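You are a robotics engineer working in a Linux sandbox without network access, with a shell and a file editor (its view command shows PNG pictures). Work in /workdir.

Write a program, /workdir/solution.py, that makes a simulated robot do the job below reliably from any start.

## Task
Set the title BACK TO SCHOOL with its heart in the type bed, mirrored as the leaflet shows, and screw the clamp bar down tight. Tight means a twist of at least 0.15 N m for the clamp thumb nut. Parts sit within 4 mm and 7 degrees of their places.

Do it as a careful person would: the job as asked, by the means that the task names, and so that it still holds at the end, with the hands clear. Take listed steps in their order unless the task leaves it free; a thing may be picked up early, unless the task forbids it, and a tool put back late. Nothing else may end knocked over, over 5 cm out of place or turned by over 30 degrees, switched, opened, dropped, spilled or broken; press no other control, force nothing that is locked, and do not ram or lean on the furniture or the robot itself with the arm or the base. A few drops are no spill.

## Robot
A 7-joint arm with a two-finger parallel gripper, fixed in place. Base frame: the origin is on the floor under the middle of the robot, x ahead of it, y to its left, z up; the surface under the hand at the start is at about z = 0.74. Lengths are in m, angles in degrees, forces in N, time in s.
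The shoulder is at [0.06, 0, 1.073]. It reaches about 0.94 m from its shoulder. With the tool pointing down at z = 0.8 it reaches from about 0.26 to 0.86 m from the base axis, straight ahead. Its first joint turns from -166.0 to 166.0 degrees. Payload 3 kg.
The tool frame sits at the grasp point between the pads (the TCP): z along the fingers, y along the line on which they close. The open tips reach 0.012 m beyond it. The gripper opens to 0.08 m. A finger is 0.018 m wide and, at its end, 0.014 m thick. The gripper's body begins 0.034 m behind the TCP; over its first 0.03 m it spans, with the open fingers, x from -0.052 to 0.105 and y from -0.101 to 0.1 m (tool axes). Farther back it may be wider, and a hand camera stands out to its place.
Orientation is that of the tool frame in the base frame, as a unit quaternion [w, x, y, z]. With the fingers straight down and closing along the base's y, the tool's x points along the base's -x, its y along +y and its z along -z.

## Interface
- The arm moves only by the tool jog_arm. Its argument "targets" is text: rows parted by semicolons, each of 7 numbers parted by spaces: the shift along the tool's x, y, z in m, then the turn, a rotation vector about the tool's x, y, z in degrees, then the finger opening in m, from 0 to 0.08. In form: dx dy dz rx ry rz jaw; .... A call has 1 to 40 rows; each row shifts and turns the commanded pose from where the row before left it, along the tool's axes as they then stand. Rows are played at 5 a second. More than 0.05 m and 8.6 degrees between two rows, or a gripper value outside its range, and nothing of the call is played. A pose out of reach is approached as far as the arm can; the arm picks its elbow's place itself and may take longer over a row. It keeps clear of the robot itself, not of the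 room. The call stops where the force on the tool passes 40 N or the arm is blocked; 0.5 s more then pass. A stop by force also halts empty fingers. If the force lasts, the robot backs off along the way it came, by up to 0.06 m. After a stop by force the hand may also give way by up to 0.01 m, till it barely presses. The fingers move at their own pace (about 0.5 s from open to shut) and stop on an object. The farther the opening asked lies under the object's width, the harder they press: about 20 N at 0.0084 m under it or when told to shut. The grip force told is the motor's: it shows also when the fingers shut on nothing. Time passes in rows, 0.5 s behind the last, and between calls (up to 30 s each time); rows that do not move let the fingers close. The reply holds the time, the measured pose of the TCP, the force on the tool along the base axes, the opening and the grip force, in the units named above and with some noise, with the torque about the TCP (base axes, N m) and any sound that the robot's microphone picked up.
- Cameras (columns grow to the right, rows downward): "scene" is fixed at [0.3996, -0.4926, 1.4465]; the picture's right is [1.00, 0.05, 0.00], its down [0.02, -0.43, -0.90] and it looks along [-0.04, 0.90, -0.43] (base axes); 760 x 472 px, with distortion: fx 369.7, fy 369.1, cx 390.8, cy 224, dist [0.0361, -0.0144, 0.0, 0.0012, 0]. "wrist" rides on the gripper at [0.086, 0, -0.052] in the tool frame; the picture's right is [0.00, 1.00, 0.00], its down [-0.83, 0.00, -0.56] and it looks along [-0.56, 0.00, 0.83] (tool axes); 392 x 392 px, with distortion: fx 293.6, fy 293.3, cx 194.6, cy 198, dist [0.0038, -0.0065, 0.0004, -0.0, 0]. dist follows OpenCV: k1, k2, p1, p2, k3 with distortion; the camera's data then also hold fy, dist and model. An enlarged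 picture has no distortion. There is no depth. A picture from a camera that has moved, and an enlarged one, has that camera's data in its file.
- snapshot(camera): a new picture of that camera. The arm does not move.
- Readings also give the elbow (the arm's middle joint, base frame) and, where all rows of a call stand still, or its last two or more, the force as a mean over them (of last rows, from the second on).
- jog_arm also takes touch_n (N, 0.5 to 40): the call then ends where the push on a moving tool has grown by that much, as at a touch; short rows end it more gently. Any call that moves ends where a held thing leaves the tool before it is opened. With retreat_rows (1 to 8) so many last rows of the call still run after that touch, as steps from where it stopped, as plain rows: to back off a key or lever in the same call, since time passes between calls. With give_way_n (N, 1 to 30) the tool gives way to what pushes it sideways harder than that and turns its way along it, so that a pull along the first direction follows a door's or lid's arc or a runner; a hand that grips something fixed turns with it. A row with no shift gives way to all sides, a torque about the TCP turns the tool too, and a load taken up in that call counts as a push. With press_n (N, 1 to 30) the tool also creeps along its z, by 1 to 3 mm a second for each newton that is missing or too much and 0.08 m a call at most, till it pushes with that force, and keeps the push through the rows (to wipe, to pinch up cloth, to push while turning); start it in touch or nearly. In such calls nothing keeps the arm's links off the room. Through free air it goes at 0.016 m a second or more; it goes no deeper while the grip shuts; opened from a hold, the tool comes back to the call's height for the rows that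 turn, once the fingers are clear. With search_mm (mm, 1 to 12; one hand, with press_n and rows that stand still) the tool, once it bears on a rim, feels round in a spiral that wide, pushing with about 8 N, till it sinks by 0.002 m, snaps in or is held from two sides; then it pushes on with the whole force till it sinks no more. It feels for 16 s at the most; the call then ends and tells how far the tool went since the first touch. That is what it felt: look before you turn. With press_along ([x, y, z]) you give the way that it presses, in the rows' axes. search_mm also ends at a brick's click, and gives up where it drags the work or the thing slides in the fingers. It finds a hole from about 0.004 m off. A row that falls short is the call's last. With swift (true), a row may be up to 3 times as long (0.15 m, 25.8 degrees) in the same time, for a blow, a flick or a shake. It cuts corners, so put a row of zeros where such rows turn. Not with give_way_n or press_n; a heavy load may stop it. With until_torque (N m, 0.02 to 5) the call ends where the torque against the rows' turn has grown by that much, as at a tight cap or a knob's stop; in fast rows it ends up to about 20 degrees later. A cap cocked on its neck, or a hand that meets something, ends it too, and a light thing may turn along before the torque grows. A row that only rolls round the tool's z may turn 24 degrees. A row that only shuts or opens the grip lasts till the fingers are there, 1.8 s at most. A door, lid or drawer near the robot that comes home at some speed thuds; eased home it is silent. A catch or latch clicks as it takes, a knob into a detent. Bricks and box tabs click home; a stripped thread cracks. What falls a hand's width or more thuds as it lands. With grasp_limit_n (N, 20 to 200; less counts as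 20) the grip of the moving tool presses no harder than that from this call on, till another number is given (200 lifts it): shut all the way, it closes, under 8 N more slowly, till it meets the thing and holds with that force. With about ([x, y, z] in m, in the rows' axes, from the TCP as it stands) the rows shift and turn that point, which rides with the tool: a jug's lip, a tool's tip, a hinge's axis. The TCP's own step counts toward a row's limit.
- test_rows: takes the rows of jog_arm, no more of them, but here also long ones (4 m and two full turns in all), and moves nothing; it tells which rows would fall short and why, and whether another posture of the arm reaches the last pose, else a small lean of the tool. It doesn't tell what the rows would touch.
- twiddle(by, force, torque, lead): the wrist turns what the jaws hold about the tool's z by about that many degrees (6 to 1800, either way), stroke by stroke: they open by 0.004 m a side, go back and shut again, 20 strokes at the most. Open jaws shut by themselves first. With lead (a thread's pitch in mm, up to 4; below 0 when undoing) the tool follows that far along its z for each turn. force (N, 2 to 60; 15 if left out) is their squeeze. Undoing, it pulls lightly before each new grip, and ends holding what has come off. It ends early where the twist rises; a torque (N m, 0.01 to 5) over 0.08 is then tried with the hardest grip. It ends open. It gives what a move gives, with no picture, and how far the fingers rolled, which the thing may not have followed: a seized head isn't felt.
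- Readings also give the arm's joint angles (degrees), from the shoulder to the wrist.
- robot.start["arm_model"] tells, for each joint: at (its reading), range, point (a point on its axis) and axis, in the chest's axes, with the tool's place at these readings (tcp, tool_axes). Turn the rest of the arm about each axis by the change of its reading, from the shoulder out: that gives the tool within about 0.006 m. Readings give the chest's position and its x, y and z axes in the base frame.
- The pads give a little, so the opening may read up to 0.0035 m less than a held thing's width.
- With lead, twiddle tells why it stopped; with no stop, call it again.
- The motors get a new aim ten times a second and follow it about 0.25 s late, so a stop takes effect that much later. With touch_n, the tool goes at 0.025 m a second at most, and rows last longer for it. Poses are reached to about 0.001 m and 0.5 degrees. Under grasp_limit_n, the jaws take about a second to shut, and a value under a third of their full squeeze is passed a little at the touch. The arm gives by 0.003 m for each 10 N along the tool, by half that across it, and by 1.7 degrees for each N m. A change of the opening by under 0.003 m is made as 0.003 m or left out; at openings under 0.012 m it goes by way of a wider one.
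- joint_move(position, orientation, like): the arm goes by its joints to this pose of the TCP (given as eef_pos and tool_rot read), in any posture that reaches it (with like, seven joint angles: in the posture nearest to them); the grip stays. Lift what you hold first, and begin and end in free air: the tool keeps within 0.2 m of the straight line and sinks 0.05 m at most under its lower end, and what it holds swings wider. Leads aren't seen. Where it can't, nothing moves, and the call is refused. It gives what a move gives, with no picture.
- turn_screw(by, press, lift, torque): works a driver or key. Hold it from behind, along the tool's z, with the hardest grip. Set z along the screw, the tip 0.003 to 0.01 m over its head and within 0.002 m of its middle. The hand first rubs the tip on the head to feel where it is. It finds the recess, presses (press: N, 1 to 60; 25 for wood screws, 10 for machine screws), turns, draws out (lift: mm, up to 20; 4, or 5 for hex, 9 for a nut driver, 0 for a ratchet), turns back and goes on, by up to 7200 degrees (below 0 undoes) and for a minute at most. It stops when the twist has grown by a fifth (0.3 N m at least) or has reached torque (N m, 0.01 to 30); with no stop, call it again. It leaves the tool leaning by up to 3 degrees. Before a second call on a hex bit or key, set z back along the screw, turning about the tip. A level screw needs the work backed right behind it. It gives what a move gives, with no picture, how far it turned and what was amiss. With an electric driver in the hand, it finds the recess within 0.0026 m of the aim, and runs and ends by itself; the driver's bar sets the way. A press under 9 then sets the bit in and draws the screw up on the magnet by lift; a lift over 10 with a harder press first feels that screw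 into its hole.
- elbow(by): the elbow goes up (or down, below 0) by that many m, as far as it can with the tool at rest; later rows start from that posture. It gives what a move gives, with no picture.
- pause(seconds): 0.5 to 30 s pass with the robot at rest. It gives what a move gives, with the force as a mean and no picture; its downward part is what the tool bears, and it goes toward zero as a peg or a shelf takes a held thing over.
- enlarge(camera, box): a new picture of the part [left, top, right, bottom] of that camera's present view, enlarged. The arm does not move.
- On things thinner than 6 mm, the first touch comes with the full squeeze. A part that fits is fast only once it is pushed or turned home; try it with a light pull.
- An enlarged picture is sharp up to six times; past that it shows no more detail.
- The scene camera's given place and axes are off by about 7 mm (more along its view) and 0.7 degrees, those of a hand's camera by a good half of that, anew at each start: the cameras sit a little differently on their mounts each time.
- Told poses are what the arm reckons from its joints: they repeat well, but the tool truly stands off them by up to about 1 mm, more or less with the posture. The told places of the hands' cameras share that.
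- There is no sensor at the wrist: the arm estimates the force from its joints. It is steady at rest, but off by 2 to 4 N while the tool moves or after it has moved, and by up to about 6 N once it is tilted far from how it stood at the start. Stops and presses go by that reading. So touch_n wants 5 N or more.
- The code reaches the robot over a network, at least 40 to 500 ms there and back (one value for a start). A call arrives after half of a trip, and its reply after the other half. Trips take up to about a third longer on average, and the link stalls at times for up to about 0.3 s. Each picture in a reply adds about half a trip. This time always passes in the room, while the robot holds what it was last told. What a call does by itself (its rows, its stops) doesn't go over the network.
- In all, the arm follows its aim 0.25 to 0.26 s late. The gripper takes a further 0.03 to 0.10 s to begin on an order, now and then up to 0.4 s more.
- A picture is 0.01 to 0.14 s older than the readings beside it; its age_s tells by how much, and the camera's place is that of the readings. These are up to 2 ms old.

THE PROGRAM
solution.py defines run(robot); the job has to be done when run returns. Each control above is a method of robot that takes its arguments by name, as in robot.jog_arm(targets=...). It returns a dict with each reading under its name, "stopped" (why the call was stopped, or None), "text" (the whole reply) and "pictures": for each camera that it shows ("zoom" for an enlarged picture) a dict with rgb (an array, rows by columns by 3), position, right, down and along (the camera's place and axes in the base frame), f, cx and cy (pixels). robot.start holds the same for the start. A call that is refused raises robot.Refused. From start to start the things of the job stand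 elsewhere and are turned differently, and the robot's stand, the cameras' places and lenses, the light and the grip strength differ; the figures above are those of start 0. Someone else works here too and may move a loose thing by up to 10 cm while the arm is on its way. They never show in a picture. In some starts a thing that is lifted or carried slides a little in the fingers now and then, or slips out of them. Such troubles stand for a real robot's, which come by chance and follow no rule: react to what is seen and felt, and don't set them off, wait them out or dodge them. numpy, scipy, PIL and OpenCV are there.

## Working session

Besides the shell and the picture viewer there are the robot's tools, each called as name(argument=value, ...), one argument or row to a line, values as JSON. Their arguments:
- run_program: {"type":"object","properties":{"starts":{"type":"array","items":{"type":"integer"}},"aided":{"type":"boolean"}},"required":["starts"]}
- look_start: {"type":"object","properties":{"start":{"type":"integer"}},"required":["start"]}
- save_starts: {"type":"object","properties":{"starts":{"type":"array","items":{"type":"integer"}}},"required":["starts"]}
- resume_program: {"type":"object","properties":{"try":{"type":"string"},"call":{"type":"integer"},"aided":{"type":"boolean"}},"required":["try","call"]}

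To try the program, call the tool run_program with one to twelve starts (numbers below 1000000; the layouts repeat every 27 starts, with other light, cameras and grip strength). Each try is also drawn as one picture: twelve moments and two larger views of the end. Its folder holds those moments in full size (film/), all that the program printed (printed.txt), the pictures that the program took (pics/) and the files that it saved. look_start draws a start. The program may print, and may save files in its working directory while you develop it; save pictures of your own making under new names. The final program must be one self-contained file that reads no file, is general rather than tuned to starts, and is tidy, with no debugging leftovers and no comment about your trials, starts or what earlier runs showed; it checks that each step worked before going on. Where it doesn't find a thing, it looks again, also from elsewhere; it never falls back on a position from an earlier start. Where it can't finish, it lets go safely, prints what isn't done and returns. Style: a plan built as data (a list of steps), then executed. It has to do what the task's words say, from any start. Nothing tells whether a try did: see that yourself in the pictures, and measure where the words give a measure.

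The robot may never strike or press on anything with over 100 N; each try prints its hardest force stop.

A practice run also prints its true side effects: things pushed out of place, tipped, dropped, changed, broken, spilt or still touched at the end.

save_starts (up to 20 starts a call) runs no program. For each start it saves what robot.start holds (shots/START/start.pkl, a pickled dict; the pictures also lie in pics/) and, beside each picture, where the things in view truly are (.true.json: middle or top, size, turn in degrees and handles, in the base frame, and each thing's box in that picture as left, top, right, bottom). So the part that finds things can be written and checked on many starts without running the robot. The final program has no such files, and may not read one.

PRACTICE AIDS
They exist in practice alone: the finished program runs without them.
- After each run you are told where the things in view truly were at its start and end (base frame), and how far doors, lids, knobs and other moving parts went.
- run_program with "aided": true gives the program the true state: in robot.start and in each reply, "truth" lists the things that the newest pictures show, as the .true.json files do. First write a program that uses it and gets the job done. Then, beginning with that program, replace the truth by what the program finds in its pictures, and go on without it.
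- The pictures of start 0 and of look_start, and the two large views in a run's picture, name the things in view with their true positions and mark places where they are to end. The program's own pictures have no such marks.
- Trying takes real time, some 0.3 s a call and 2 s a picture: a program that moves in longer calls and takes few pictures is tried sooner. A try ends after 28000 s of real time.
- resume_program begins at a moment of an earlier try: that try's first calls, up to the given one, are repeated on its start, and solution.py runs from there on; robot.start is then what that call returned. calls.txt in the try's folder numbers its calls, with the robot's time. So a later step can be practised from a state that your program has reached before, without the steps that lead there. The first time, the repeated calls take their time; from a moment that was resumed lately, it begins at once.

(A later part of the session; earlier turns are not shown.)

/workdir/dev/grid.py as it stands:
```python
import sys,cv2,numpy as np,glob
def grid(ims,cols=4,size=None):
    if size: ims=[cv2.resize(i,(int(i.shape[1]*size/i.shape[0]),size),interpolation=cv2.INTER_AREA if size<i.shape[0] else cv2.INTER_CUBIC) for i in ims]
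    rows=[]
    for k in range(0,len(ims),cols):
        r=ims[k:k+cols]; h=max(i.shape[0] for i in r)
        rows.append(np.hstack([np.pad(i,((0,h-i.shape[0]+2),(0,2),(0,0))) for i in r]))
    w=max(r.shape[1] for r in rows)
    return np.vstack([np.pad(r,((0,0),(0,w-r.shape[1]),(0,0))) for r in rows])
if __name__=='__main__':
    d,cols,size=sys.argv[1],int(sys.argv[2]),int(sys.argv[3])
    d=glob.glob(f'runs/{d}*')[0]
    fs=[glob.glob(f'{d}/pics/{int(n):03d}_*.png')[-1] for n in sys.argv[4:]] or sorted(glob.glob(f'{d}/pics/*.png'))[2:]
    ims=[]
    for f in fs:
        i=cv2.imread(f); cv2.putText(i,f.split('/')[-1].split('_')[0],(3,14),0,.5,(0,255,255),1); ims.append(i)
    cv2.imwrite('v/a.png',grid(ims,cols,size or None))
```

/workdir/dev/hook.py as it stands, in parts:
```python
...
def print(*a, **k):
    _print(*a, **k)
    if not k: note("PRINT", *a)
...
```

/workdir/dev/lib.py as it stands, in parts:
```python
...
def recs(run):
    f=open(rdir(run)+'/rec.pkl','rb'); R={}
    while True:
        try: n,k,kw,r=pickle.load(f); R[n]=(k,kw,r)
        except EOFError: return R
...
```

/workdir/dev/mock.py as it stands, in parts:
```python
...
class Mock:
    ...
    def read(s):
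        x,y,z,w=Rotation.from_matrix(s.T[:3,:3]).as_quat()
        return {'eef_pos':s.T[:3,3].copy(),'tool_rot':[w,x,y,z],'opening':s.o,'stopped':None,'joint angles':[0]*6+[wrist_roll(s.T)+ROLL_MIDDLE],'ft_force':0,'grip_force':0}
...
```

```bash
cd /workdir && grep -n "===== 1[78]" runs/027_start195/notes.txt; awk '/===== 18/{p=1} p' runs/027_start195/notes.txt | cut -c1-190; cat src/10_parts.py; cat dev/lib.py
```

```text
227:#392 ===== 17 proofread the title robot 565s real 722s
243:#402 ===== 18 lay the clamp bar on robot 572s real 733s
#402 ===== 18 lay the clamp bar on robot 572s real 733s
#406 grasp True [22.  0. 18.] [-0. -0. -1.] 0.028 0.53
#408 examine bar@[669.5 -49.9 758.8] yaw 90.0 tilt 0.1 m 0.79 [ 0.22 -0.79 -0.03 -0.    0.06 -0.05]
#409 grasp True [22.  0. 18.] [-0. -0. -1.] 0.028 0.5308
#412 shut 0.0155 0.016 38.4 [ 0.57  0.09  0.01 -0.24 -0.08  0.04]
#413 stopped: stopped in row 6: the held thing left the tool; the commanded pose is now the measured one
#413 PRINT lay the clamp bar on: the arm was stopped (stopped in row 6: the held thing left the tool; the commanded pose is now the measured one)
#418 steel [np.float64(0.86), np.float64(0.64), np.float64(0.5)] bar@[697.8 -48.5 760.4] yaw 88.9 tilt 0.7 m 0.86
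#422 grasp True [22.  0. 18.] [-0. -0. -1.] 0.028 0.5612
#424 examine bar@[698.2 -49.2 760.4] yaw 89.3 tilt 0.3 m 0.77 [-0.56 -0.45  0.04 -0.   -0.27  0.39]
#425 grasp True [22.  0. 18.] [ 0.  0. -1.] 0.028 0.5618
#428 shut 0 0.016 29.6 [ 0.38  0.16  0.49  0.   -0.    0.09]
#430 PRINT lay the clamp bar on: the fingers did not shut on the bar
#434 grasp True [22. -0. 18.] [-0. -0. -1.] 0.028 0.559
#436 examine bar@[698.3 -49.  760.4] yaw 89.2 tilt 0.2 m 0.79 [ 0.06 -0.08  0.   -0.    0.24 -0.08]
#437 grasp True [22.  0. 18.] [-0.  0. -1.] 0.028 0.5591
#440 shut 0 0.016 27.8 [ 0.52  0.    0.65 -0.   -0.32  0.17]
#442 PRINT lay the clamp bar on: the fingers did not shut on the bar
#446 grasp False [ 2.91  0.   14.49] [-0.34  0.   -0.94] 0.028 0.5707
#448 examine bar@[698.1 -49.6 760.7] yaw 89.4 tilt 0.5 m 0.79 [-0.47  0.2   0.24 -0.   -0.46  0.2 ]
#449 grasp False [-2.91  0.   14.49] [-0.34  0.   -0.94] 0.028 0.5708
#452 shut 0.0154 0.016 37.9 [-0.4  -0.01 -0.16  0.04  0.04  0.38]
#454 set down [728.37 -51.39 760.77] [-0.34  0.   -0.94]
#456 stopped: stopped in row 8: the force on the tool changed by as much as was asked; the commanded pose now lies on the row's line, as far along as the tool got
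#456 down [-2.81  0.39 -7.57 -0.09  0.    0.02] stopped in row 8: the force on the tool changed by as much as was asked; the commanded pose now lies on the row's line, as far along as the to
#463 grasp True [22. -0. 18.] [ 0.  0. -1.] 0.028 0.5922
#465 examine bar@[727.9 -48.5 760.6] yaw 89.2 tilt 0.3 m 0.80 [ 0.27  0.15  8.05 -0.   -0.29  0.18]
#466 grasp True [22.  0. 18.] [ 0.  0. -1.] 0.028 0.5908
#469 shut 0 0.016 26.9 [-0.26  0.12 -0.03  0.    0.16  0.34]
#471 PRINT lay the clamp bar on: the fingers did not shut on the bar
#475 grasp True [22.  0. 18.] [-0. -0. -1.] 0.028 0.5882
#477 examine bar@[727.9 -48.4 761. ] yaw 89.1 tilt 0.1 m 0.80 [ 0.07 -0.06  0.43 -0.    0.07 -0.11]
#478 grasp True [22.  0. 18.] [-0. -0. -1.] 0.028 0.5883
#481 shut 0 0.016 27.9 [ 0.14  0.03  0.49 -0.16  0.   -0.1 ]
#483 PRINT lay the clamp bar on: the fingers did not shut on the bar
#487 grasp False [-2.91 -0.   14.49] [-0.34  0.   -0.94] 0.028 0.5991
#489 examine bar@[727.8 -48.7 760.3] yaw 89.3 tilt 0.4 m 0.81 [-0.31  0.09 -0.65 -0.   -0.36  0.17]
#490 grasp False [-2.91  0.   14.49] [-0.34  0.   -0.94] 0.028 0.5994
#493 shut 0.0154 0.016 38 [-0.03 -0.35 -0.05 -0.04  0.21  0.01]
#495 set down [728.38 -51.71 760.54] [-0.34 -0.   -0.94]
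#497 stopped: stopped in row 8: the force on the tool changed by as much as was asked; the commanded pose now lies on the row's line, as far along as the tool got
#497 down [-3.03 -0.46 -7.24 -0.05  0.    0.01] stopped in row 8: the force on the tool changed by as much as was asked; the commanded pose now lies on the row's line, as far along as the to
#504 grasp True [22.  0. 18.] [ 0.  0. -1.] 0.028 0.5931
#506 examine bar@[728.1 -48.2 760.5] yaw 89.2 tilt 0.3 m 0.79 [ 0.2   0.74  8.02 -0.   -0.25 -0.1 ]
#507 grasp True [22.  0. 18.] [ 0.  0. -1.] 0.028 0.591
#510 shut 0 0.016 29.4 [-0.21 -0.08 -0.71  0.08 -0.08  0.14]
#512 PRINT lay the clamp bar on: the fingers did not shut on the bar
#512 PRINT Not done: lay the clamp bar on; seat the clamp bar; start the right nut; tighten the right nut; start the left nut; tighten the left nut; inspect the work
#512 ===== 25 None robot 754s real 897s
# --------------------------------------------------------------------------------------
# The kit and the hand (lengths in mm; a part's frame lies in the middle of its underside)
# --------------------------------------------------------------------------------------

# The raised, mirrored letters as seen from above: outlines and holes, in tenths of a mm.
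GLYPHS = {
    "A": "-26,100 -76,-62 -90,-62 -90,-100 -18,-100 -18,-62 -36,-62 -28,-36 28,-36 36,-62 18,-62 18,-100 "
         "90,-100 90,-62 76,-62 26,100 | 0,56 17,1 -17,1",
    "B": "70,100 -20,100 -38,95 -50,86 -61,72 -68,51 -68,31 -64,15 -54,1 -63,-12 -68,-24 -70,-39 -68,-56 "
         "-61,-75 -51,-87 -38,-96 -20,-100 70,-100 70,-62 52,-62 52,62 70,62 | 14,-18 14,-62 -16,-62 -24,-58 "
         "-29,-50 -30,-36 -25,-24 -15,-18 | 14,62 14,20 -13,20 -23,25 -28,34 -28,46 -23,56 -13,62",
    "C": "0,100 -24,98 -34,92 -48,81 -72,80 -72,37 -39,37 -22,55 -9,59 0,59 10,55 27,39 33,26 37,3 34,-22 "
         "26,-41 11,-55 -2,-59 -17,-57 -30,-47 -41,-30 -75,-43 -66,-65 -51,-83 -29,-96 -9,-100 8,-99 23,-95 "
         "38,-85 50,-74 68,-42 75,-8 74,15 64,52 42,81 17,97",
    "H": "-87,100 -87,62 -71,62 -71,-62 -87,-62 -87,-100 -19,-100 -19,-62 -35,-62 -35,-14 35,-14 35,-62 "
         "19,-62 19,-100 88,-100 88,-62 71,-62 71,62 88,62 88,100 19,100 19,62 35,62 35,22 -35,22 -35,62 "
         "-19,62 -19,100",
    "K": "-85,100 -85,62 -73,62 -17,4 -71,-62 -85,-62 -85,-100 -26,-100 -26,-62 29,3 29,-62 11,-62 11,-100 "
         "85,-100 85,-62 67,-62 67,62 85,62 85,100 11,100 11,62 29,62 29,8 -26,62 -26,100",
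    "L": "68,100 -5,100 -5,62 13,62 13,-62 -30,-62 -30,-25 -67,-25 -67,-100 68,-100 68,-62 50,-62 50,62 68,62",
    "O": "0,100 25,95 48,81 67,59 78,31 83,0 78,-31 67,-59 48,-81 25,-95 0,-100 -25,-95 -48,-81 -67,-59 "
         "-78,-31 -82,0 -78,31 -67,59 -48,81 -25,95 | 0,60 17,55 31,42 40,23 43,0 40,-23 31,-42 17,-55 0,-60 "
         "-17,-55 -31,-42 -40,-23 -43,0 -40,23 -31,42 -17,55",
    "S": "-8,100 -25,96 -43,83 -53,68 -65,68 -65,29 -25,29 -23,41 -19,50 -12,56 -2,60 11,58 20,47 20,39 10,29 "
         "-37,11 -51,0 -58,-11 -62,-22 -63,-45 -60,-62 -55,-73 -43,-86 -23,-97 -4,-100 23,-95 42,-82 53,-67 "
         "65,-67 65,-28 25,-28 22,-44 13,-57 4,-61 -7,-60 -17,-55 -21,-48 -22,-38 -17,-30 -9,-25 28,-11 46,1 "
         "53,10 59,24 61,53 53,76 39,90 16,99",
    "T": "80,100 -80,100 -80,38 -42,38 -42,62 -20,62 -20,-62 -38,-62 -38,-100 38,-100 38,-62 20,-62 20,62 "
         "42,62 42,38 80,38",
    "heart": "0,51 -9,66 -20,74 -33,79 -49,80 -62,78 -78,69 -91,53 -95,37 -93,23 -86,9 -76,-3 -22,-49 -11,-61 "
             "0,-80 11,-61 22,-49 76,-3 86,9 93,23 95,37 91,53 78,69 62,78 49,80 33,79 20,74 9,66",
    "E": "73,100 -72,100 -72,31 -33,31 -33,62 12,62 12,20 -23,20 -23,-19 12,-19 12,-62 -33,-62 -33,-29 "
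         "-72,-29 -72,-100 73,-100 73,-62 54,-62 54,62 73,62",
    "N": "93,100 35,100 -36,-26 -36,62 -23,62 -23,100 -92,100 -92,62 -77,62 -77,-100 -35,-100 36,26 36,-62 "
         "23,-62 23,-100 93,-100 93,-62 77,-62 77,62 93,62",
}
SIDE_BEARING = 1.25
FOOT_HALF, FOOT_TOP, BODY_HALF, BODY_TOP, GLYPH_TOP = 15.0, 5.0, 12.0, 21.0, 23.0

BED_HALF, BED_TOP, POCKET_FLOOR, POCKET_HALF = (125.0, 46.0), 16.5, 11.5, 15.5
POCKETS = {"long": (21.0, 68.0), "short": (-21.0, 55.0)}  # y of the middle line, half the length
ROW_SLACK = 3.0
STUD_X, STUD_RADIUS, STUD_TIP, STUD_TOP = 106.0, 3.0, 2.0, 30.0
BAR_HALF, TAB_TOP, BACK_HALF, BAR_TOP, HOLE_RADIUS = (120.0, 8.0), 4.0, 86.0, 13.0, 3.5
BEVEL, BACK_BEVEL = 0.15, 0.38
MAT_HALF, MAT_TOP = (380.0, 160.0), 6.0
THREAD_PITCH, THREAD_LENGTH = 1.0, 6.0
NUT_RADIUS, NUT_FACE, NUT_BORE, NUT_COLLAR, NUT_TOP = 11.0, 10.09, 3.3, 3.0, 11.0

FINGERTIP = 12.0
# Edges of a fingertip that the hand camera sees; y counts outward from the pad.
FINGER_LINES = [((8.53, 9.40, 9.80), (8.41, 9.43, -3.85)), ((7.98, 13.95, 10.28), (8.53, 9.40, 9.80)),
                ((8.53, 9.40, 9.80), (8.66, 0.81, 9.31)), ((8.57, 8.03, -5.77), (-9.28, 7.96, -5.87)),
                ((-8.56, 7.59, -5.79), (-8.71, -0.01, -5.51)), ((8.42, 14.31, 8.39), (8.44, 14.39, -5.79)),
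                ((-9.28, 7.96, -5.87), (-10.18, 14.02, -16.40))]
FINGER_BOXES = [((-9, 0, -6), (9, 14.4, FINGERTIP)), ((-11.5, 7.5, -19), (11.5, 22, -6)),
                ((-11.5, 12, -34), (11.5, 28, -19))]
HAND_BOXES = [((-20, -101, -100), (20, 101, -34)), ((-32, -101, -100), (32, 101, -39)),
              ((-52, -17, -92), (-20, 17, -43)), ((20, -15, -100), (107, 15, -58)),
              ((76, -15, -58), (100, 15, -44)), ((-60, -60, -260), (60, 60, -100))]

# Around the mat, in its frame (m): where parts may lie, and what the hand keeps out of (origin, lean, box).
WORK_AREA = ((-0.56, -0.44), (0.56, 0.18))
KEEP_OUT = {"leaflet": ((0, 0.18, 0), -27, (-0.27, 0, 0), (0.25, 0.1, 0.33)),
            "tray": ((0.486, 0, 0), 0, (0, -0.155, 0), (0.3, 0.155, 0.083)),
            "back wall": ((0, 0.36, 0), 0, (-1, 0, 0), (1, 0.1, 1)),
            "side wall": ((-0.66, 0, 0), 0, (-0.1, -1, 0), (0, 1, 1))}


import sys,glob,pickle,json,time
sys.path.insert(0,'dev')
from grid import grid
for _f in sorted(glob.glob('src/*.py')): exec(compile(open(_f).read(),_f,'exec'))
np.set_printoptions(precision=2,suppress=True,linewidth=170)
def md(T): return to_twist(T)*[1e3,1e3,1e3,57.296,57.296,57.296]
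def draw(v,items,k=2,gam=.7):
    im=cv2.resize((255*(v.rgb[:,:,::-1]/255.)**gam).astype('u1'),None,fx=k,fy=k,interpolation=cv2.INTER_CUBIC)
    for sh,T in items:
        e=apply(inv(T),v.eye); P=apply(T,joined(sh.edges(e),sh.grooves(e),sh.borders(e))[0]); P=P[v.shows(P)]
        for u in v.project(P): cv2.circle(im,tuple(int(round(c)) for c in (u+.5)*k-.5),1 if k>1 else 0,(0,255,0),-1)
    return im
def loadlog(run): return pickle.load(open(glob.glob(f'runs/{run}*')[0]+'/log.pkl','rb'))
def note(*a): pass
def rdir(run): return glob.glob(f'runs/{run}*')[0]
def recs(run):
    f=open(rdir(run)+'/rec.pkl','rb'); R={}
    while True:
        try: n,k,kw,r=pickle.load(f); R[n]=(k,kw,r)
        except EOFError: return R
def states(run): return pickle.load(open(rdir(run)+'/states.pkl','rb'))
def picfile(run,n):
    R=recs(run); ks=[k for k,r in R.items() if r[0]=='enlarge']; fs=sorted(glob.glob(rdir(run)+'/pics/*_zoom.json'),key=lambda f:int(f.split('/')[-1].split('_')[0]))
    return fs[len(fs)-len(ks)+ks.index(n)][:-5]
def pic(run,n):
    f=picfile(run,n); p=json.load(open(f+'.json')); p['rgb']=cv2.imread(f+'.png')[:,:,::-1]
    S=states(run); s=S[max(S)]; v=View(p,s['corr'],s['cast']); R=recs(run); v.o=[r[2]['opening'] for k,r in R.items() if k<n and 'opening' in r[2]][-1]
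    v.screens=[(v.tool,*b) for b in finger_boxes(v.o)]; return v
def rect(v,T,half,res=.05e-3):
    a=np.arange(-half[0],half[0]+1e-9,res);b=np.arange(half[1],-half[1]-1e-9,-res)
    A,B=np.meshgrid(a,b); return sample(v.smooth,v.project(apply(T,np.dstack([A,B,0*A]))))[:,:,::-1].astype('u1').copy()
def bench(s):
    shapes=dict(BLOCKS,bed=BED,bar=BAR,nut=NUT,chip=REST,lump=LUMP); b=Bench(s['mat']); b.things=[Thing(shapes[t[0]],*t[1:]) for t in s['things']]; return b
```

```bash
cd /workdir && cat > dev/t40.py <<'EOF'
exec(open('dev/lib.py').read())
R=recs('027_start195')
print([k for k,r in R.items() if r[0]=='enlarge' and k>400])
for k,r in R.items():
    if k>400 and r[0]=='enlarge':
        for t in r[2].get('truth',[]) or []:
            if 'bar' in str(t.get('name','')): print(k,t)
EOF
python3 dev/t40.py | cut -c1-330 | head -12; cat src/40_shapes.py src/45_finding.py
```

```text
[401, 402, 405, 408, 418, 421, 424, 433, 436, 445, 448, 462, 465, 474, 477, 486, 489, 503, 506]
401 {'name': 'black clamp bar', 'centre': [0.67, -0.05, 0.759], 'size': [0.24, 0.016, 0.013], 'yaw': -90.0, 'tilt': 0, 'foot_top_z': [0.753, 0.766]}
402 {'name': 'black clamp bar', 'centre': [0.67, -0.05, 0.759], 'size': [0.24, 0.016, 0.013], 'yaw': -90.0, 'tilt': 0, 'foot_top_z': [0.753, 0.766]}
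405 {'name': 'black clamp bar', 'centre': [0.67, -0.05, 0.759], 'size': [0.24, 0.016, 0.013], 'yaw': -90.0, 'tilt': 0, 'foot_top_z': [0.753, 0.766]}
408 {'name': 'black clamp bar', 'centre': [0.67, -0.05, 0.759], 'size': [0.24, 0.016, 0.013], 'yaw': -90.0, 'tilt': 0, 'foot_top_z': [0.753, 0.766]}
418 {'name': 'black clamp bar', 'centre': [0.699, -0.049, 0.752], 'size': [0.24, 0.016, 0.013], 'yaw': -91.0, 'tilt': 180, 'foot_top_z': [0.746, 0.759]}
421 {'name': 'black clamp bar', 'centre': [0.699, -0.049, 0.752], 'size': [0.24, 0.016, 0.013], 'yaw': -91.0, 'tilt': 180, 'foot_top_z': [0.746, 0.759]}
424 {'name': 'black clamp bar', 'centre': [0.699, -0.049, 0.752], 'size': [0.24, 0.016, 0.013], 'yaw': -91.0, 'tilt': 180, 'foot_top_z': [0.746, 0.759]}
433 {'name': 'black clamp bar', 'centre': [0.699, -0.049, 0.752], 'size': [0.24, 0.016, 0.013], 'yaw': -91.0, 'tilt': 180, 'foot_top_z': [0.746, 0.759]}
436 {'name': 'black clamp bar', 'centre': [0.699, -0.049, 0.752], 'size': [0.24, 0.016, 0.013], 'yaw': -91.0, 'tilt': 180, 'foot_top_z': [0.746, 0.759]}
445 {'name': 'black clamp bar', 'centre': [0.699, -0.049, 0.752], 'size': [0.24, 0.016, 0.013], 'yaw': -91.0, 'tilt': 180, 'foot_top_z': [0.746, 0.759]}
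448 {'name': 'black clamp bar', 'centre': [0.699, -0.049, 0.752], 'size': [0.24, 0.016, 0.013], 'yaw': -91.0, 'tilt': 180, 'foot_top_z': [0.746, 0.759]}
# --------------------------------------------------------------------------------------
# Shapes: the solid boxes of each thing, and the edges that an eye sees of it
# --------------------------------------------------------------------------------------


class Pinch:
    """Two opposite faces of a box (mm) that the pads may take, and a box whose faces they must keep off."""

    def __init__(self, axis, box, keep_off=None):
        self.axis = np.eye(3)[axis]
        self.centre, self.width = np.mean(box, axis=0) * MM, np.ptp(box, axis=0)[axis] * MM
        self.faces = self._faces(axis, *box)
        self.keep_off = np.vstack(self._faces(axis, *keep_off)) if keep_off else np.zeros((0, 3))

    @staticmethod
    def _faces(axis, low, high):
        steps = [np.arange(a + 0.5, b, 1.0) for a, b in zip(low, high)]
        return MM * np.array([list(itertools.product(*steps[:axis], [at], *steps[axis + 1:]))
                              for at in (low[axis], high[axis])])


class Shape:
    name = "thing"
    twins = (np.eye(4),)  # turns that leave it looking the same
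    # By how much the pads may be out of square with its faces (roll, skew) and still take it.
    misfits = tuple(itertools.product((0, -6, 6, -12, 12, -17, 17, -20, 20), (0, -12, 12, -22, 22, -27, 27)))

    def __init__(self, boxes):
        self.boxes = np.array(boxes, float) * MM
        self.corners = np.vstack([box_corners(*box) for box in self.boxes])
        self.middle = (self.corners.min(0) + self.corners.max(0)) / 2

    @staticmethod
    def box_lines(boxes, eye, bevel=BEVEL):
        return [ends - bevel * MM * (a + b) for box in boxes for ends, a, b in box_edges(*box)
                if max(unit(eye - ends[0]) @ a, unit(eye - ends[0]) @ b) > 0.05]

    @staticmethod
    def unhidden(samples, boxes, eye):
        points, tangents = samples
        hidden = np.any([behind_box(points, eye, low + 0.3 * MM, high - 0.3 * MM) for low, high in boxes], axis=0)
        return points[~hidden], tangents[~hidden]

    def grooves(self, _eye):
        return along_lines([], MM)

    def borders(self, _eye):
        return along_lines([], MM)

    def at(self, pose, margin=0.0):
        return [(pose, low - margin, high + margin) for low, high in self.boxes]

    def resting(self, rotation, point):
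        """The pose in which it stands, turned so, with its middle over a point of the floor."""
        middle, lowest = rotation @ self.middle, (self.corners @ rotation[2]).min()
        return pose_of(point - [middle[0], middle[1], lowest], rotation)


def cylinder_sides(centre, radius, low, high, eye):
    aside = radius * unit(np.cross(Z, eye - centre))
    return [(centre + side * aside + low * Z, centre + side * aside + high * Z) for side in (-1, 1)]


class Block(Shape):
    def __init__(self, name):
        self.name = name
        self.loops = [np.array([[*map(int, pair.split(",")), 0] for pair in loop.split()]) * 0.1 * MM
                      for loop in GLYPHS[name].split("|")]
        inked = np.ptp(self.loops[0][:, 0]) / 2 / MM
        half = inked + SIDE_BEARING
        self.width = 2 * half * MM
        foot = (-half, -FOOT_HALF, 0), (half, FOOT_HALF, FOOT_TOP)
        body = (-half, -BODY_HALF, FOOT_TOP), (half, BODY_HALF, BODY_TOP)
        super().__init__([foot, body, ((-inked, -10, BODY_TOP), (inked, 10, GLYPH_TOP))])
        self.pinches = [Pinch(1, body, keep_off=foot), Pinch(0, ((-half, -BODY_HALF, 2), body[1]))]
        if name == "O":
            self.twins = (np.eye(4), HALF_TURN)
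        self.ink = cv2.fillPoly(np.zeros((301, 301), np.uint8), [self._cells(loop) for loop in self.loops], 1)
        lines = [line for loop in self.loops for line in zip(loop, np.roll(loop, -1, axis=0))]
        self.rim, tangents = along_lines(lines, 0.8 * MM, 0.2 * MM)
        normals = np.cross(tangents, Z)
        self.outward = np.where(self._inked(self.rim + 0.3 * MM * normals)[:, None], -normals, normals)

    @staticmethod
    def _cells(points):
        return np.clip(np.round(points[:, :2] / (0.1 * MM)) + 150, 0, 300).astype(np.int32)

    def _inked(self, points):
        cells = self._cells(points)
        return self.ink[cells[:, 1], cells[:, 0]] > 0

    def borders(self, eye):
        """Where red meets wood: at the foot of the walls that face the eye, else at their top."""
        way = eye - self.rim - BODY_TOP * MM * Z
        slope = way / np.maximum(way[:, 2:], 1e-4)
        facing = ((slope * self.outward).sum(1) > 0)[:, None]
        seen = unit(way)[:, 2] > 0.1
        for rise in (0.7, 1.4, 2.0):
            seen &= ~self._inked(self.rim + MM * (0.4 * self.outward + np.where(facing, rise, -rise) * slope))
        points = self.rim + np.where(facing, BODY_TOP, GLYPH_TOP) * MM * Z
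        return points[seen], np.cross(Z, self.outward[seen])

    def edges(self, eye):
        return self.unhidden(along_lines(self.box_lines(self.boxes[:2], eye), 1.2 * MM, MM), self.boxes, eye)


class Bed(Shape):
    name = "bed"

    def __init__(self):
        x, y = BED_HALF
        studs = [((at - STUD_RADIUS, -STUD_RADIUS, BED_TOP), (at + STUD_RADIUS, STUD_RADIUS, STUD_TOP))
                 for at in (-STUD_X, STUD_X)]
        super().__init__([((-x, -y, 0), (x, y, BED_TOP))] + studs)
        self.seams, self.rims = [], []
        for (middle, half), side in itertools.product(POCKETS.values(), (-1, 1)):
            wall, end = middle + side * POCKET_HALF, side * half
            self.seams += [MM * np.array([(k * half, wall, BED_TOP), (k * x, wall, BED_TOP)]) for k in (-1, 1)]
            self.rims += [(MM * np.array([(k * half, wall, BED_TOP) for k in (-1, 1)]), -side * Y, 3 * MM),
                          (MM * np.array([(end, middle + k * POCKET_HALF, BED_TOP) for k in (-1, 1)]), -side * X, MM)]

    def _pocket_walls(self, eye, thin):
        """A pocket's wall shows as a dark line when seen edge on or from behind, else as a step at its rim."""
        for ends, inward, spacing in self.rims:
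            way = eye - ends.mean(0)
            depth = (BED_TOP - POCKET_FLOOR) * MM * (way @ inward > 0)
            if thin == (depth * (way @ inward) < 1.2 * MM * way[2]):
                yield along_lines([ends - BEVEL * MM * (inward + Z) - thin * 0.4 * depth * Z], spacing, 2 * MM)

    def grooves(self, eye):
        seams = along_lines(self.seams - BEVEL * MM * Z, 2 * MM, 2 * MM)
        return self.unhidden(joined(seams, *self._pocket_walls(eye, True)), self.boxes[1:], eye)

    def edges(self, eye):
        samples = [along_lines(self.box_lines(self.boxes[:1], eye), 3 * MM, 2 * MM), *self._pocket_walls(eye, False)]
        for foot in np.outer((-STUD_X, STUD_X), MM * X):
            sides = cylinder_sides(foot, STUD_RADIUS * MM, BED_TOP * MM, STUD_TOP * MM, eye)
            samples += [along_lines(sides, 1.5 * MM, MM),
                        along_circle(foot + STUD_TOP * MM * Z, STUD_TIP * MM, 16)]
        return joined(*samples)


class Bar(Shape):
    name = "bar"
    twins = (np.eye(4), HALF_TURN)
    misfits = tuple(itertools.product(range(-9, 10, 3), (0, -8, 8)))

    def __init__(self):
        x, y = BAR_HALF
        super().__init__([((-x, -y, 0), (x, y, TAB_TOP)), ((-BACK_HALF, -y, 0), (BACK_HALF, y, BAR_TOP))])
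        self.pinches = [Pinch(1, ((at - 12, -y, 0), (at + 12, y, BAR_TOP))) for at in (0, 20)]

    def edges(self, eye):
        points, tangents = along_lines(self.box_lines(self.boxes[:1], eye, 0), 2 * MM, 2 * MM)
        on_tab = np.abs(points[:, 0]) > BACK_HALF * MM
        holes = [along_circle(np.array([at, 0, TAB_TOP]) * MM, HOLE_RADIUS * MM, 16) for at in (-STUD_X, STUD_X)]
        back = along_lines(self.box_lines(self.boxes[1:], eye, BACK_BEVEL), 2.5 * MM, MM)
        return self.unhidden(joined((points[on_tab], tangents[on_tab]), back, *holes), self.boxes, eye)


class Nut(Shape):
    name = "nut"
    twins = tuple(pose_of(rotation=turn(Z, yaw)) for yaw in range(0, 360, 15))
    misfits = ((0, 0),)

    def __init__(self):
        super().__init__([((-NUT_RADIUS, -NUT_RADIUS, 0), (NUT_RADIUS, NUT_RADIUS, NUT_TOP))])
        self.corners = np.vstack([along_circle(z * MM * Z, NUT_RADIUS * MM, 16)[0] for z in (0, NUT_TOP)])
        self.pinches = [Pinch(1, ((-6, -NUT_RADIUS, 0), (6, NUT_RADIUS, NUT_TOP)))]

    def edges(self, eye):
        top = NUT_TOP * MM * Z
        points, tangents = along_circle(NUT_COLLAR * MM * Z, (NUT_RADIUS - 0.15) * MM, 48)
        near = (unit(points) * unit(eye - points)).sum(1) > 0.15
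        sides = cylinder_sides(np.zeros(3), NUT_RADIUS * MM, NUT_COLLAR * MM, (NUT_TOP - 1) * MM, eye)
        return joined(along_circle(top, NUT_FACE * MM, 48), along_circle(top, NUT_BORE * MM, 32),
                      (points[near], tangents[near]), along_lines(sides, MM, 0.5 * MM))


class Mat(Shape):
    def __init__(self):
        x, y = MAT_HALF
        super().__init__([((-x, -y, 0), (x, y, MAT_TOP))])

    def edges(self, _eye):
        return along_lines([ends for ends, a, b in box_edges(*self.boxes[0]) if (a + b)[2] > 0], 8 * MM, 5 * MM)


class Fingers(Shape):
    def __init__(self, opening):
        super().__init__(np.divide(finger_boxes(opening), MM))
        self.lines = [(np.multiply(line, MM) + opening / 2 * Y) * [1, side, 1]
                      for line in FINGER_LINES for side in (-1, 1)]

    def edges(self, _eye):
        return along_lines(self.lines, 0.7 * MM, 1.3 * MM)


def finger_boxes(opening):
    return [np.sort((np.multiply(box, MM) + opening / 2 * Y) * [1, side, 1], axis=0)
            for box in FINGER_BOXES for side in (-1, 1)]


BLOCKS = {name: Block(name) for name in GLYPHS}
BED, BAR, NUT, MAT = Bed(), Bar(), Nut(), Mat()
HAND = Shape(HAND_BOXES)
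REST = Shape([((-4.5, -9.5, 0), (4.5, 9.5, 8.5))])  # one of the wooden rests of the bar, square to the mat
LUMP = Shape([((-17, -17, 0), (17, 17, 26))])  # anything that has not been recognised


# --------------------------------------------------------------------------------------
# Recognising things in pictures
# --------------------------------------------------------------------------------------


@dataclass(eq=False)
class Thing:
    shape: Shape
    pose: np.ndarray
    match: float = 1.0  # how well the picture bore it out, 0 to 1
    legible: bool = True  # false for a block whose letter faces away
    placed: bool = False
    snags: tuple = ()  # the tool rotations in which the fingers have failed to take it where it lies

    @property
    def middle(self):
        return apply(self.pose, self.shape.middle)

    @property
    def corners(self):
        return apply(self.pose, self.shape.corners)

    @property
    def boxes(self):
        return self.shape.at(self.pose)


def find_mat(view):
    """The cutting mat's rough pose, with y pointing away from the robot."""
    teal = cv2.morphologyEx(view.teal.astype(np.uint8), cv2.MORPH_CLOSE, np.ones((3, 3)))
    patches = [view.onto_plane(blob, (TABLE + MAT_TOP * MM) * Z)[:, :2].astype(np.float32)
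               for blob in blobs(teal, 50)]
    points = np.zeros((0, 2), np.float32)
    for patch in patches:
        more = np.vstack([points, patch])
        if (np.sort(cv2.minAreaRect(more)[1]) < np.sort(MAT_HALF) * 2 * MM + 0.05).all():
            points = more
    if len(points) < 500:
        return None
    centre, (width, height), angle = cv2.minAreaRect(points)
    outward = heading(centre) - 90
    return pose_of([*centre, TABLE], turn(Z, outward + wrap(angle + 90 * (width < height) - outward, 180)))


class Patch:
    """The red and the wooden pixels around a point, for comparing with a block's silhouette."""

    def __init__(self, view, point, cells):
        self.view, self.cells = view, cells
        self.step = 0.056 * view.scale(point) / cells
        self.origin = view.project(point) - self.step * cells / 2
        pixels = self.origin + self.step * np.dstack(np.meshgrid(*[np.arange(cells)] * 2))
        self.red, self.whole, hidden = (sample(mask.astype(np.float32), pixels) > 0.5
                                        for mask in (view.red, view.red | view.wood, view.outline(view.screens)))
        self.shown = ~hidden & ((pixels >= 0) & (pixels < view.size)).all(2)
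        self.whole = self._middle_part(self.whole & self.shown)
        self.red &= self.whole
        self.red_weight = min(0.7, 12 * self.red.mean() + 0.05)

    def _middle_part(self, mask):
        brush = np.ones((self.cells // 30 | 1,) * 2, np.uint8)
        solid = cv2.morphologyEx(mask.astype(np.uint8), cv2.MORPH_CLOSE, brush)
        count, labels = cv2.connectedComponents(cv2.morphologyEx(solid, cv2.MORPH_OPEN, brush))
        inner = labels[self.cells // 3:-self.cells // 3, self.cells // 3:-self.cells // 3]
        return (labels == 1 + np.bincount(inner.ravel(), minlength=count + 1)[1:].argmax()) & self.shown

    def _fixed(self, pose, points):
        return np.round((self.view.project(apply(pose, points)) - self.origin) / self.step * 16).astype(np.int32)

    def paint(self, block, pose):
        canvas = np.zeros((self.cells, self.cells), np.uint8)
        layers = [([cv2.convexHull(self._fixed(pose, block.corners[k:k + 8]))], 1) for k in (0, 8)]
        foot, top = ([self._fixed(pose, loop + z * MM * Z) for loop in block.loops] for z in (BODY_TOP, GLYPH_TOP))
        layers += [([a + (b - a) * k // 4 for a, b in zip(foot, top)], 2) for k in range(5)]
        for outlines, colour in layers if facing(self.view, pose) > 0 else layers[::-1]:
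            cv2.fillPoly(canvas, outlines, colour, shift=4)
        return (canvas == 2) & self.shown, (canvas > 0) & self.shown

    def centred(self, block, pose):
        """The pose shifted, at its height, until the silhouette lies on what is seen."""
        layer = 0 if facing(self.view, pose) > 0.3 else 1
        moments = [cv2.moments(masks[layer].view(np.uint8), True)
                   for masks in ((self.red, self.whole), self.paint(block, pose))]
        if not (moments[0]["m00"] and moments[1]["m00"]):
            return pose
        seen, painted = (np.array([m["m10"], m["m01"]]) / m["m00"] for m in moments)
        middle = apply(pose, block.middle)
        moved = self.view.onto_plane(self.view.project(middle) + self.step * (seen - painted), middle)
        return shifted(pose, moved - middle)

    def likeness(self, block, pose):
        slack = 0.004 * self.cells**2
        red, whole = ((np.count_nonzero(a & b) + slack) / (np.count_nonzero(a | b) + slack)
                      for a, b in zip(self.paint(block, pose), (self.red, self.whole)))
        return self.red_weight * red + (1 - self.red_weight) * whole


def facing(view, pose):
    """The cosine of the angle under which a view sees a block's letter."""
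    return unit(view.eye - apply(pose, GLYPH_TOP * MM * Z)) @ pose[:3, 2]


def standing(ups, step):
    return [turn(Z, yaw) @ (swing(up, Z) if np.any(up[:2]) else turn(X, 90 - 90 * up[2]))
            for up in np.array(ups, float) for yaw in range(0, 360, step)]


UPRIGHT = standing([Z], 8)
TIPPED = standing([turn(Z, way) @ turn(X, 20) @ Z for way in range(0, 360, 45)], 12)
TOPPLED = standing([up for up in itertools.product((-1, 0, 1), repeat=3) if 0 < np.count_nonzero(up) < 3], 12)
GOOD_MATCH, FAIR_MATCH = 0.78, 0.62
ROUGH_FIT, FINE_FIT = (4, 2.5, 1.5, 1), (0.7, 0.5, 0.4, 0.3, 0.3)


def fit_block(view, block, guess, spreads=(1.5, 0.9, 0.5, 0.3, 0.2)):
    pose, support = fit_edges([view], block, guess, (6, 6, 6, 8, 8, 8), spreads)
    likeness = Patch(view, apply(pose, block.middle), 224).likeness(block, pose)
    return Thing(block, pose, (likeness + support) / 2, bool(facing(view, pose) > 0.4))


def polish(view, thing):
    """Fits a block again from poses rocked about its letter, for as long as that does better."""
    top = pose_of(GLYPH_TOP * MM * Z)
    rocks = [top @ pose_of(rotation=turn(turn(Z, way) @ X, 7)) @ inv(top) for way in range(0, 360, 60)]
    while True:
        best = max((fit_block(view, thing.shape, thing.pose @ rock, (0.6, 0.4, 0.3, 0.2)) for rock in rocks),
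                   key=lambda fit: fit.match)
        if best.match < thing.match + 0.005:
            return thing
        thing = best


def reread(view, thing):
    """Tries every letter, both ways up, in a block's place."""
    fits = [fit_block(view, block, thing.pose @ way, (0.4, 0.2, 0.12))
            for block in BLOCKS.values() for way in (np.eye(4), HALF_TURN)]
    return max(fits, key=lambda fit: fit.match)


def recognise_block(view, ground, blocks):
    """The block, out of these, that best explains what stands over a point of the floor."""
    patch, best = Patch(view, ground + 0.013 * Z, 84), None
    for rotations in (UPRIGHT, TIPPED, TOPPLED):
        guesses = [(block, patch.centred(block, block.resting(rotation, ground)))
                   for block in blocks for rotation in rotations]
        guesses.sort(key=lambda guess: -patch.likeness(*guess))
        fits = sorted((fit_block(view, *guess) for guess in guesses[:16]), key=lambda fit: -fit.match)
        best = max([polish(view, fit) for fit in fits[:2]] + [best] * bool(best), key=lambda fit: fit.match)
        if best.match > GOOD_MATCH and best.legible:
            break
    return best


def recognise_nut(view, ground):
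    rotations = [np.eye(3)] + [turn(Z, yaw) @ turn(X, tilt) for tilt in (20, 90) for yaw in range(0, 360, 30)]
    fits = [fit_nut(view, NUT.resting(rotation, ground)) for rotation in rotations]
    return max(fits, key=lambda fit: fit.match + 0.05 * fit.pose[2, 2] ** 20)


def fit_nut(view, guess):
    pose, support = fit_edges([view], NUT, guess, (6, 6, 6, 5, 5, 0.1), (2.5, 1.5, 0.9, 0.5, 0.3, 0.2))
    ring = apply(pose, along_circle(NUT_TOP * MM * Z, 0.85 * NUT_FACE * MM, 36)[0])
    ring = ring[view.shows(ring)]
    brass = sample((view.brass | view.glare).astype(np.float32), view.project(ring)[None]).mean() if len(ring) else 0
    return Thing(NUT, pose, 0.7 * support + 0.3 * brass)


def steel_places(views, shape, mat, skip):
    """Rough poses where the views show a dark, cold patch of this shape's size, likeliest first."""
    cell = 0.004
    x, y = np.meshgrid(*(np.arange(low, high, cell) for low, high in zip(*WORK_AREA)))
    points = apply(mat, np.dstack([x, y, np.full_like(x, 0.017)]))
    votes, seen = np.zeros(x.shape), np.zeros(x.shape)
    for view in views:
        steel = (view.warmth < np.where(view.teal, -0.14, 0.04)) & ~(view.red | view.glare | view.outline(skip))
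        shown = view.shows(points.reshape(-1, 3)).reshape(x.shape)
        votes += shown * (2 * sample(steel.astype(np.float32), view.project(points)) - 1)
        seen += shown
    steel = (votes / np.maximum(seen, 1)).astype(np.float32)
    offsets = np.dstack(np.meshgrid(*[np.arange(-38, 39) * cell] * 2))
    yaws, scores = np.arange(0, 180, 2), []
    for yaw in yaws:
        outside = box_distance(offsets @ turn(Z, yaw)[:2, :2], *shape.boxes[0, :, :2])
        core, rim = outside == 0, (outside > cell) & (outside < 3.5 * cell)
        scores.append(cv2.filter2D(steel, -1, core / core.sum() - rim / rim.sum(), borderType=cv2.BORDER_CONSTANT))
    score, yaw = np.max(scores, axis=0), yaws[np.argmax(scores, axis=0)]
    for _ in range(3):
        at = np.unravel_index(score.argmax(), score.shape)
        if score[at] > 0.7:
            yield pose_of([*points[at][:2], TABLE + MAT_TOP * MM], mat[:3, :3] @ turn(Z, yaw[at]))
        score[np.hypot(x - x[at], y - y[at]) < 0.03] = 0


def fit_steel(views, shape, guess, spreads):
    """Fits the bar, or slides the bed as it lies, starting from several places across and along it."""
    guesses = [guess @ pose_of(spreads[0] * MM * np.array([x, y, 0])) for x in (-1, 0, 1) for y in (-1, 0, 1)]
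    doubt = (6, 6, 4, 0.01, 3, 3) if shape is BAR else (6, 6, 0.01, 0.001, 0.001, 3)
    pose, support = best_fit(views, shape, guesses, doubt, spreads)
    spine = apply(pose, np.linspace(*shape.boxes[0], 20))
    in_view = np.any([view.frames(spine) for view in views], axis=0).mean()
    return Thing(shape, pose, support * (in_view > 0.6))
```

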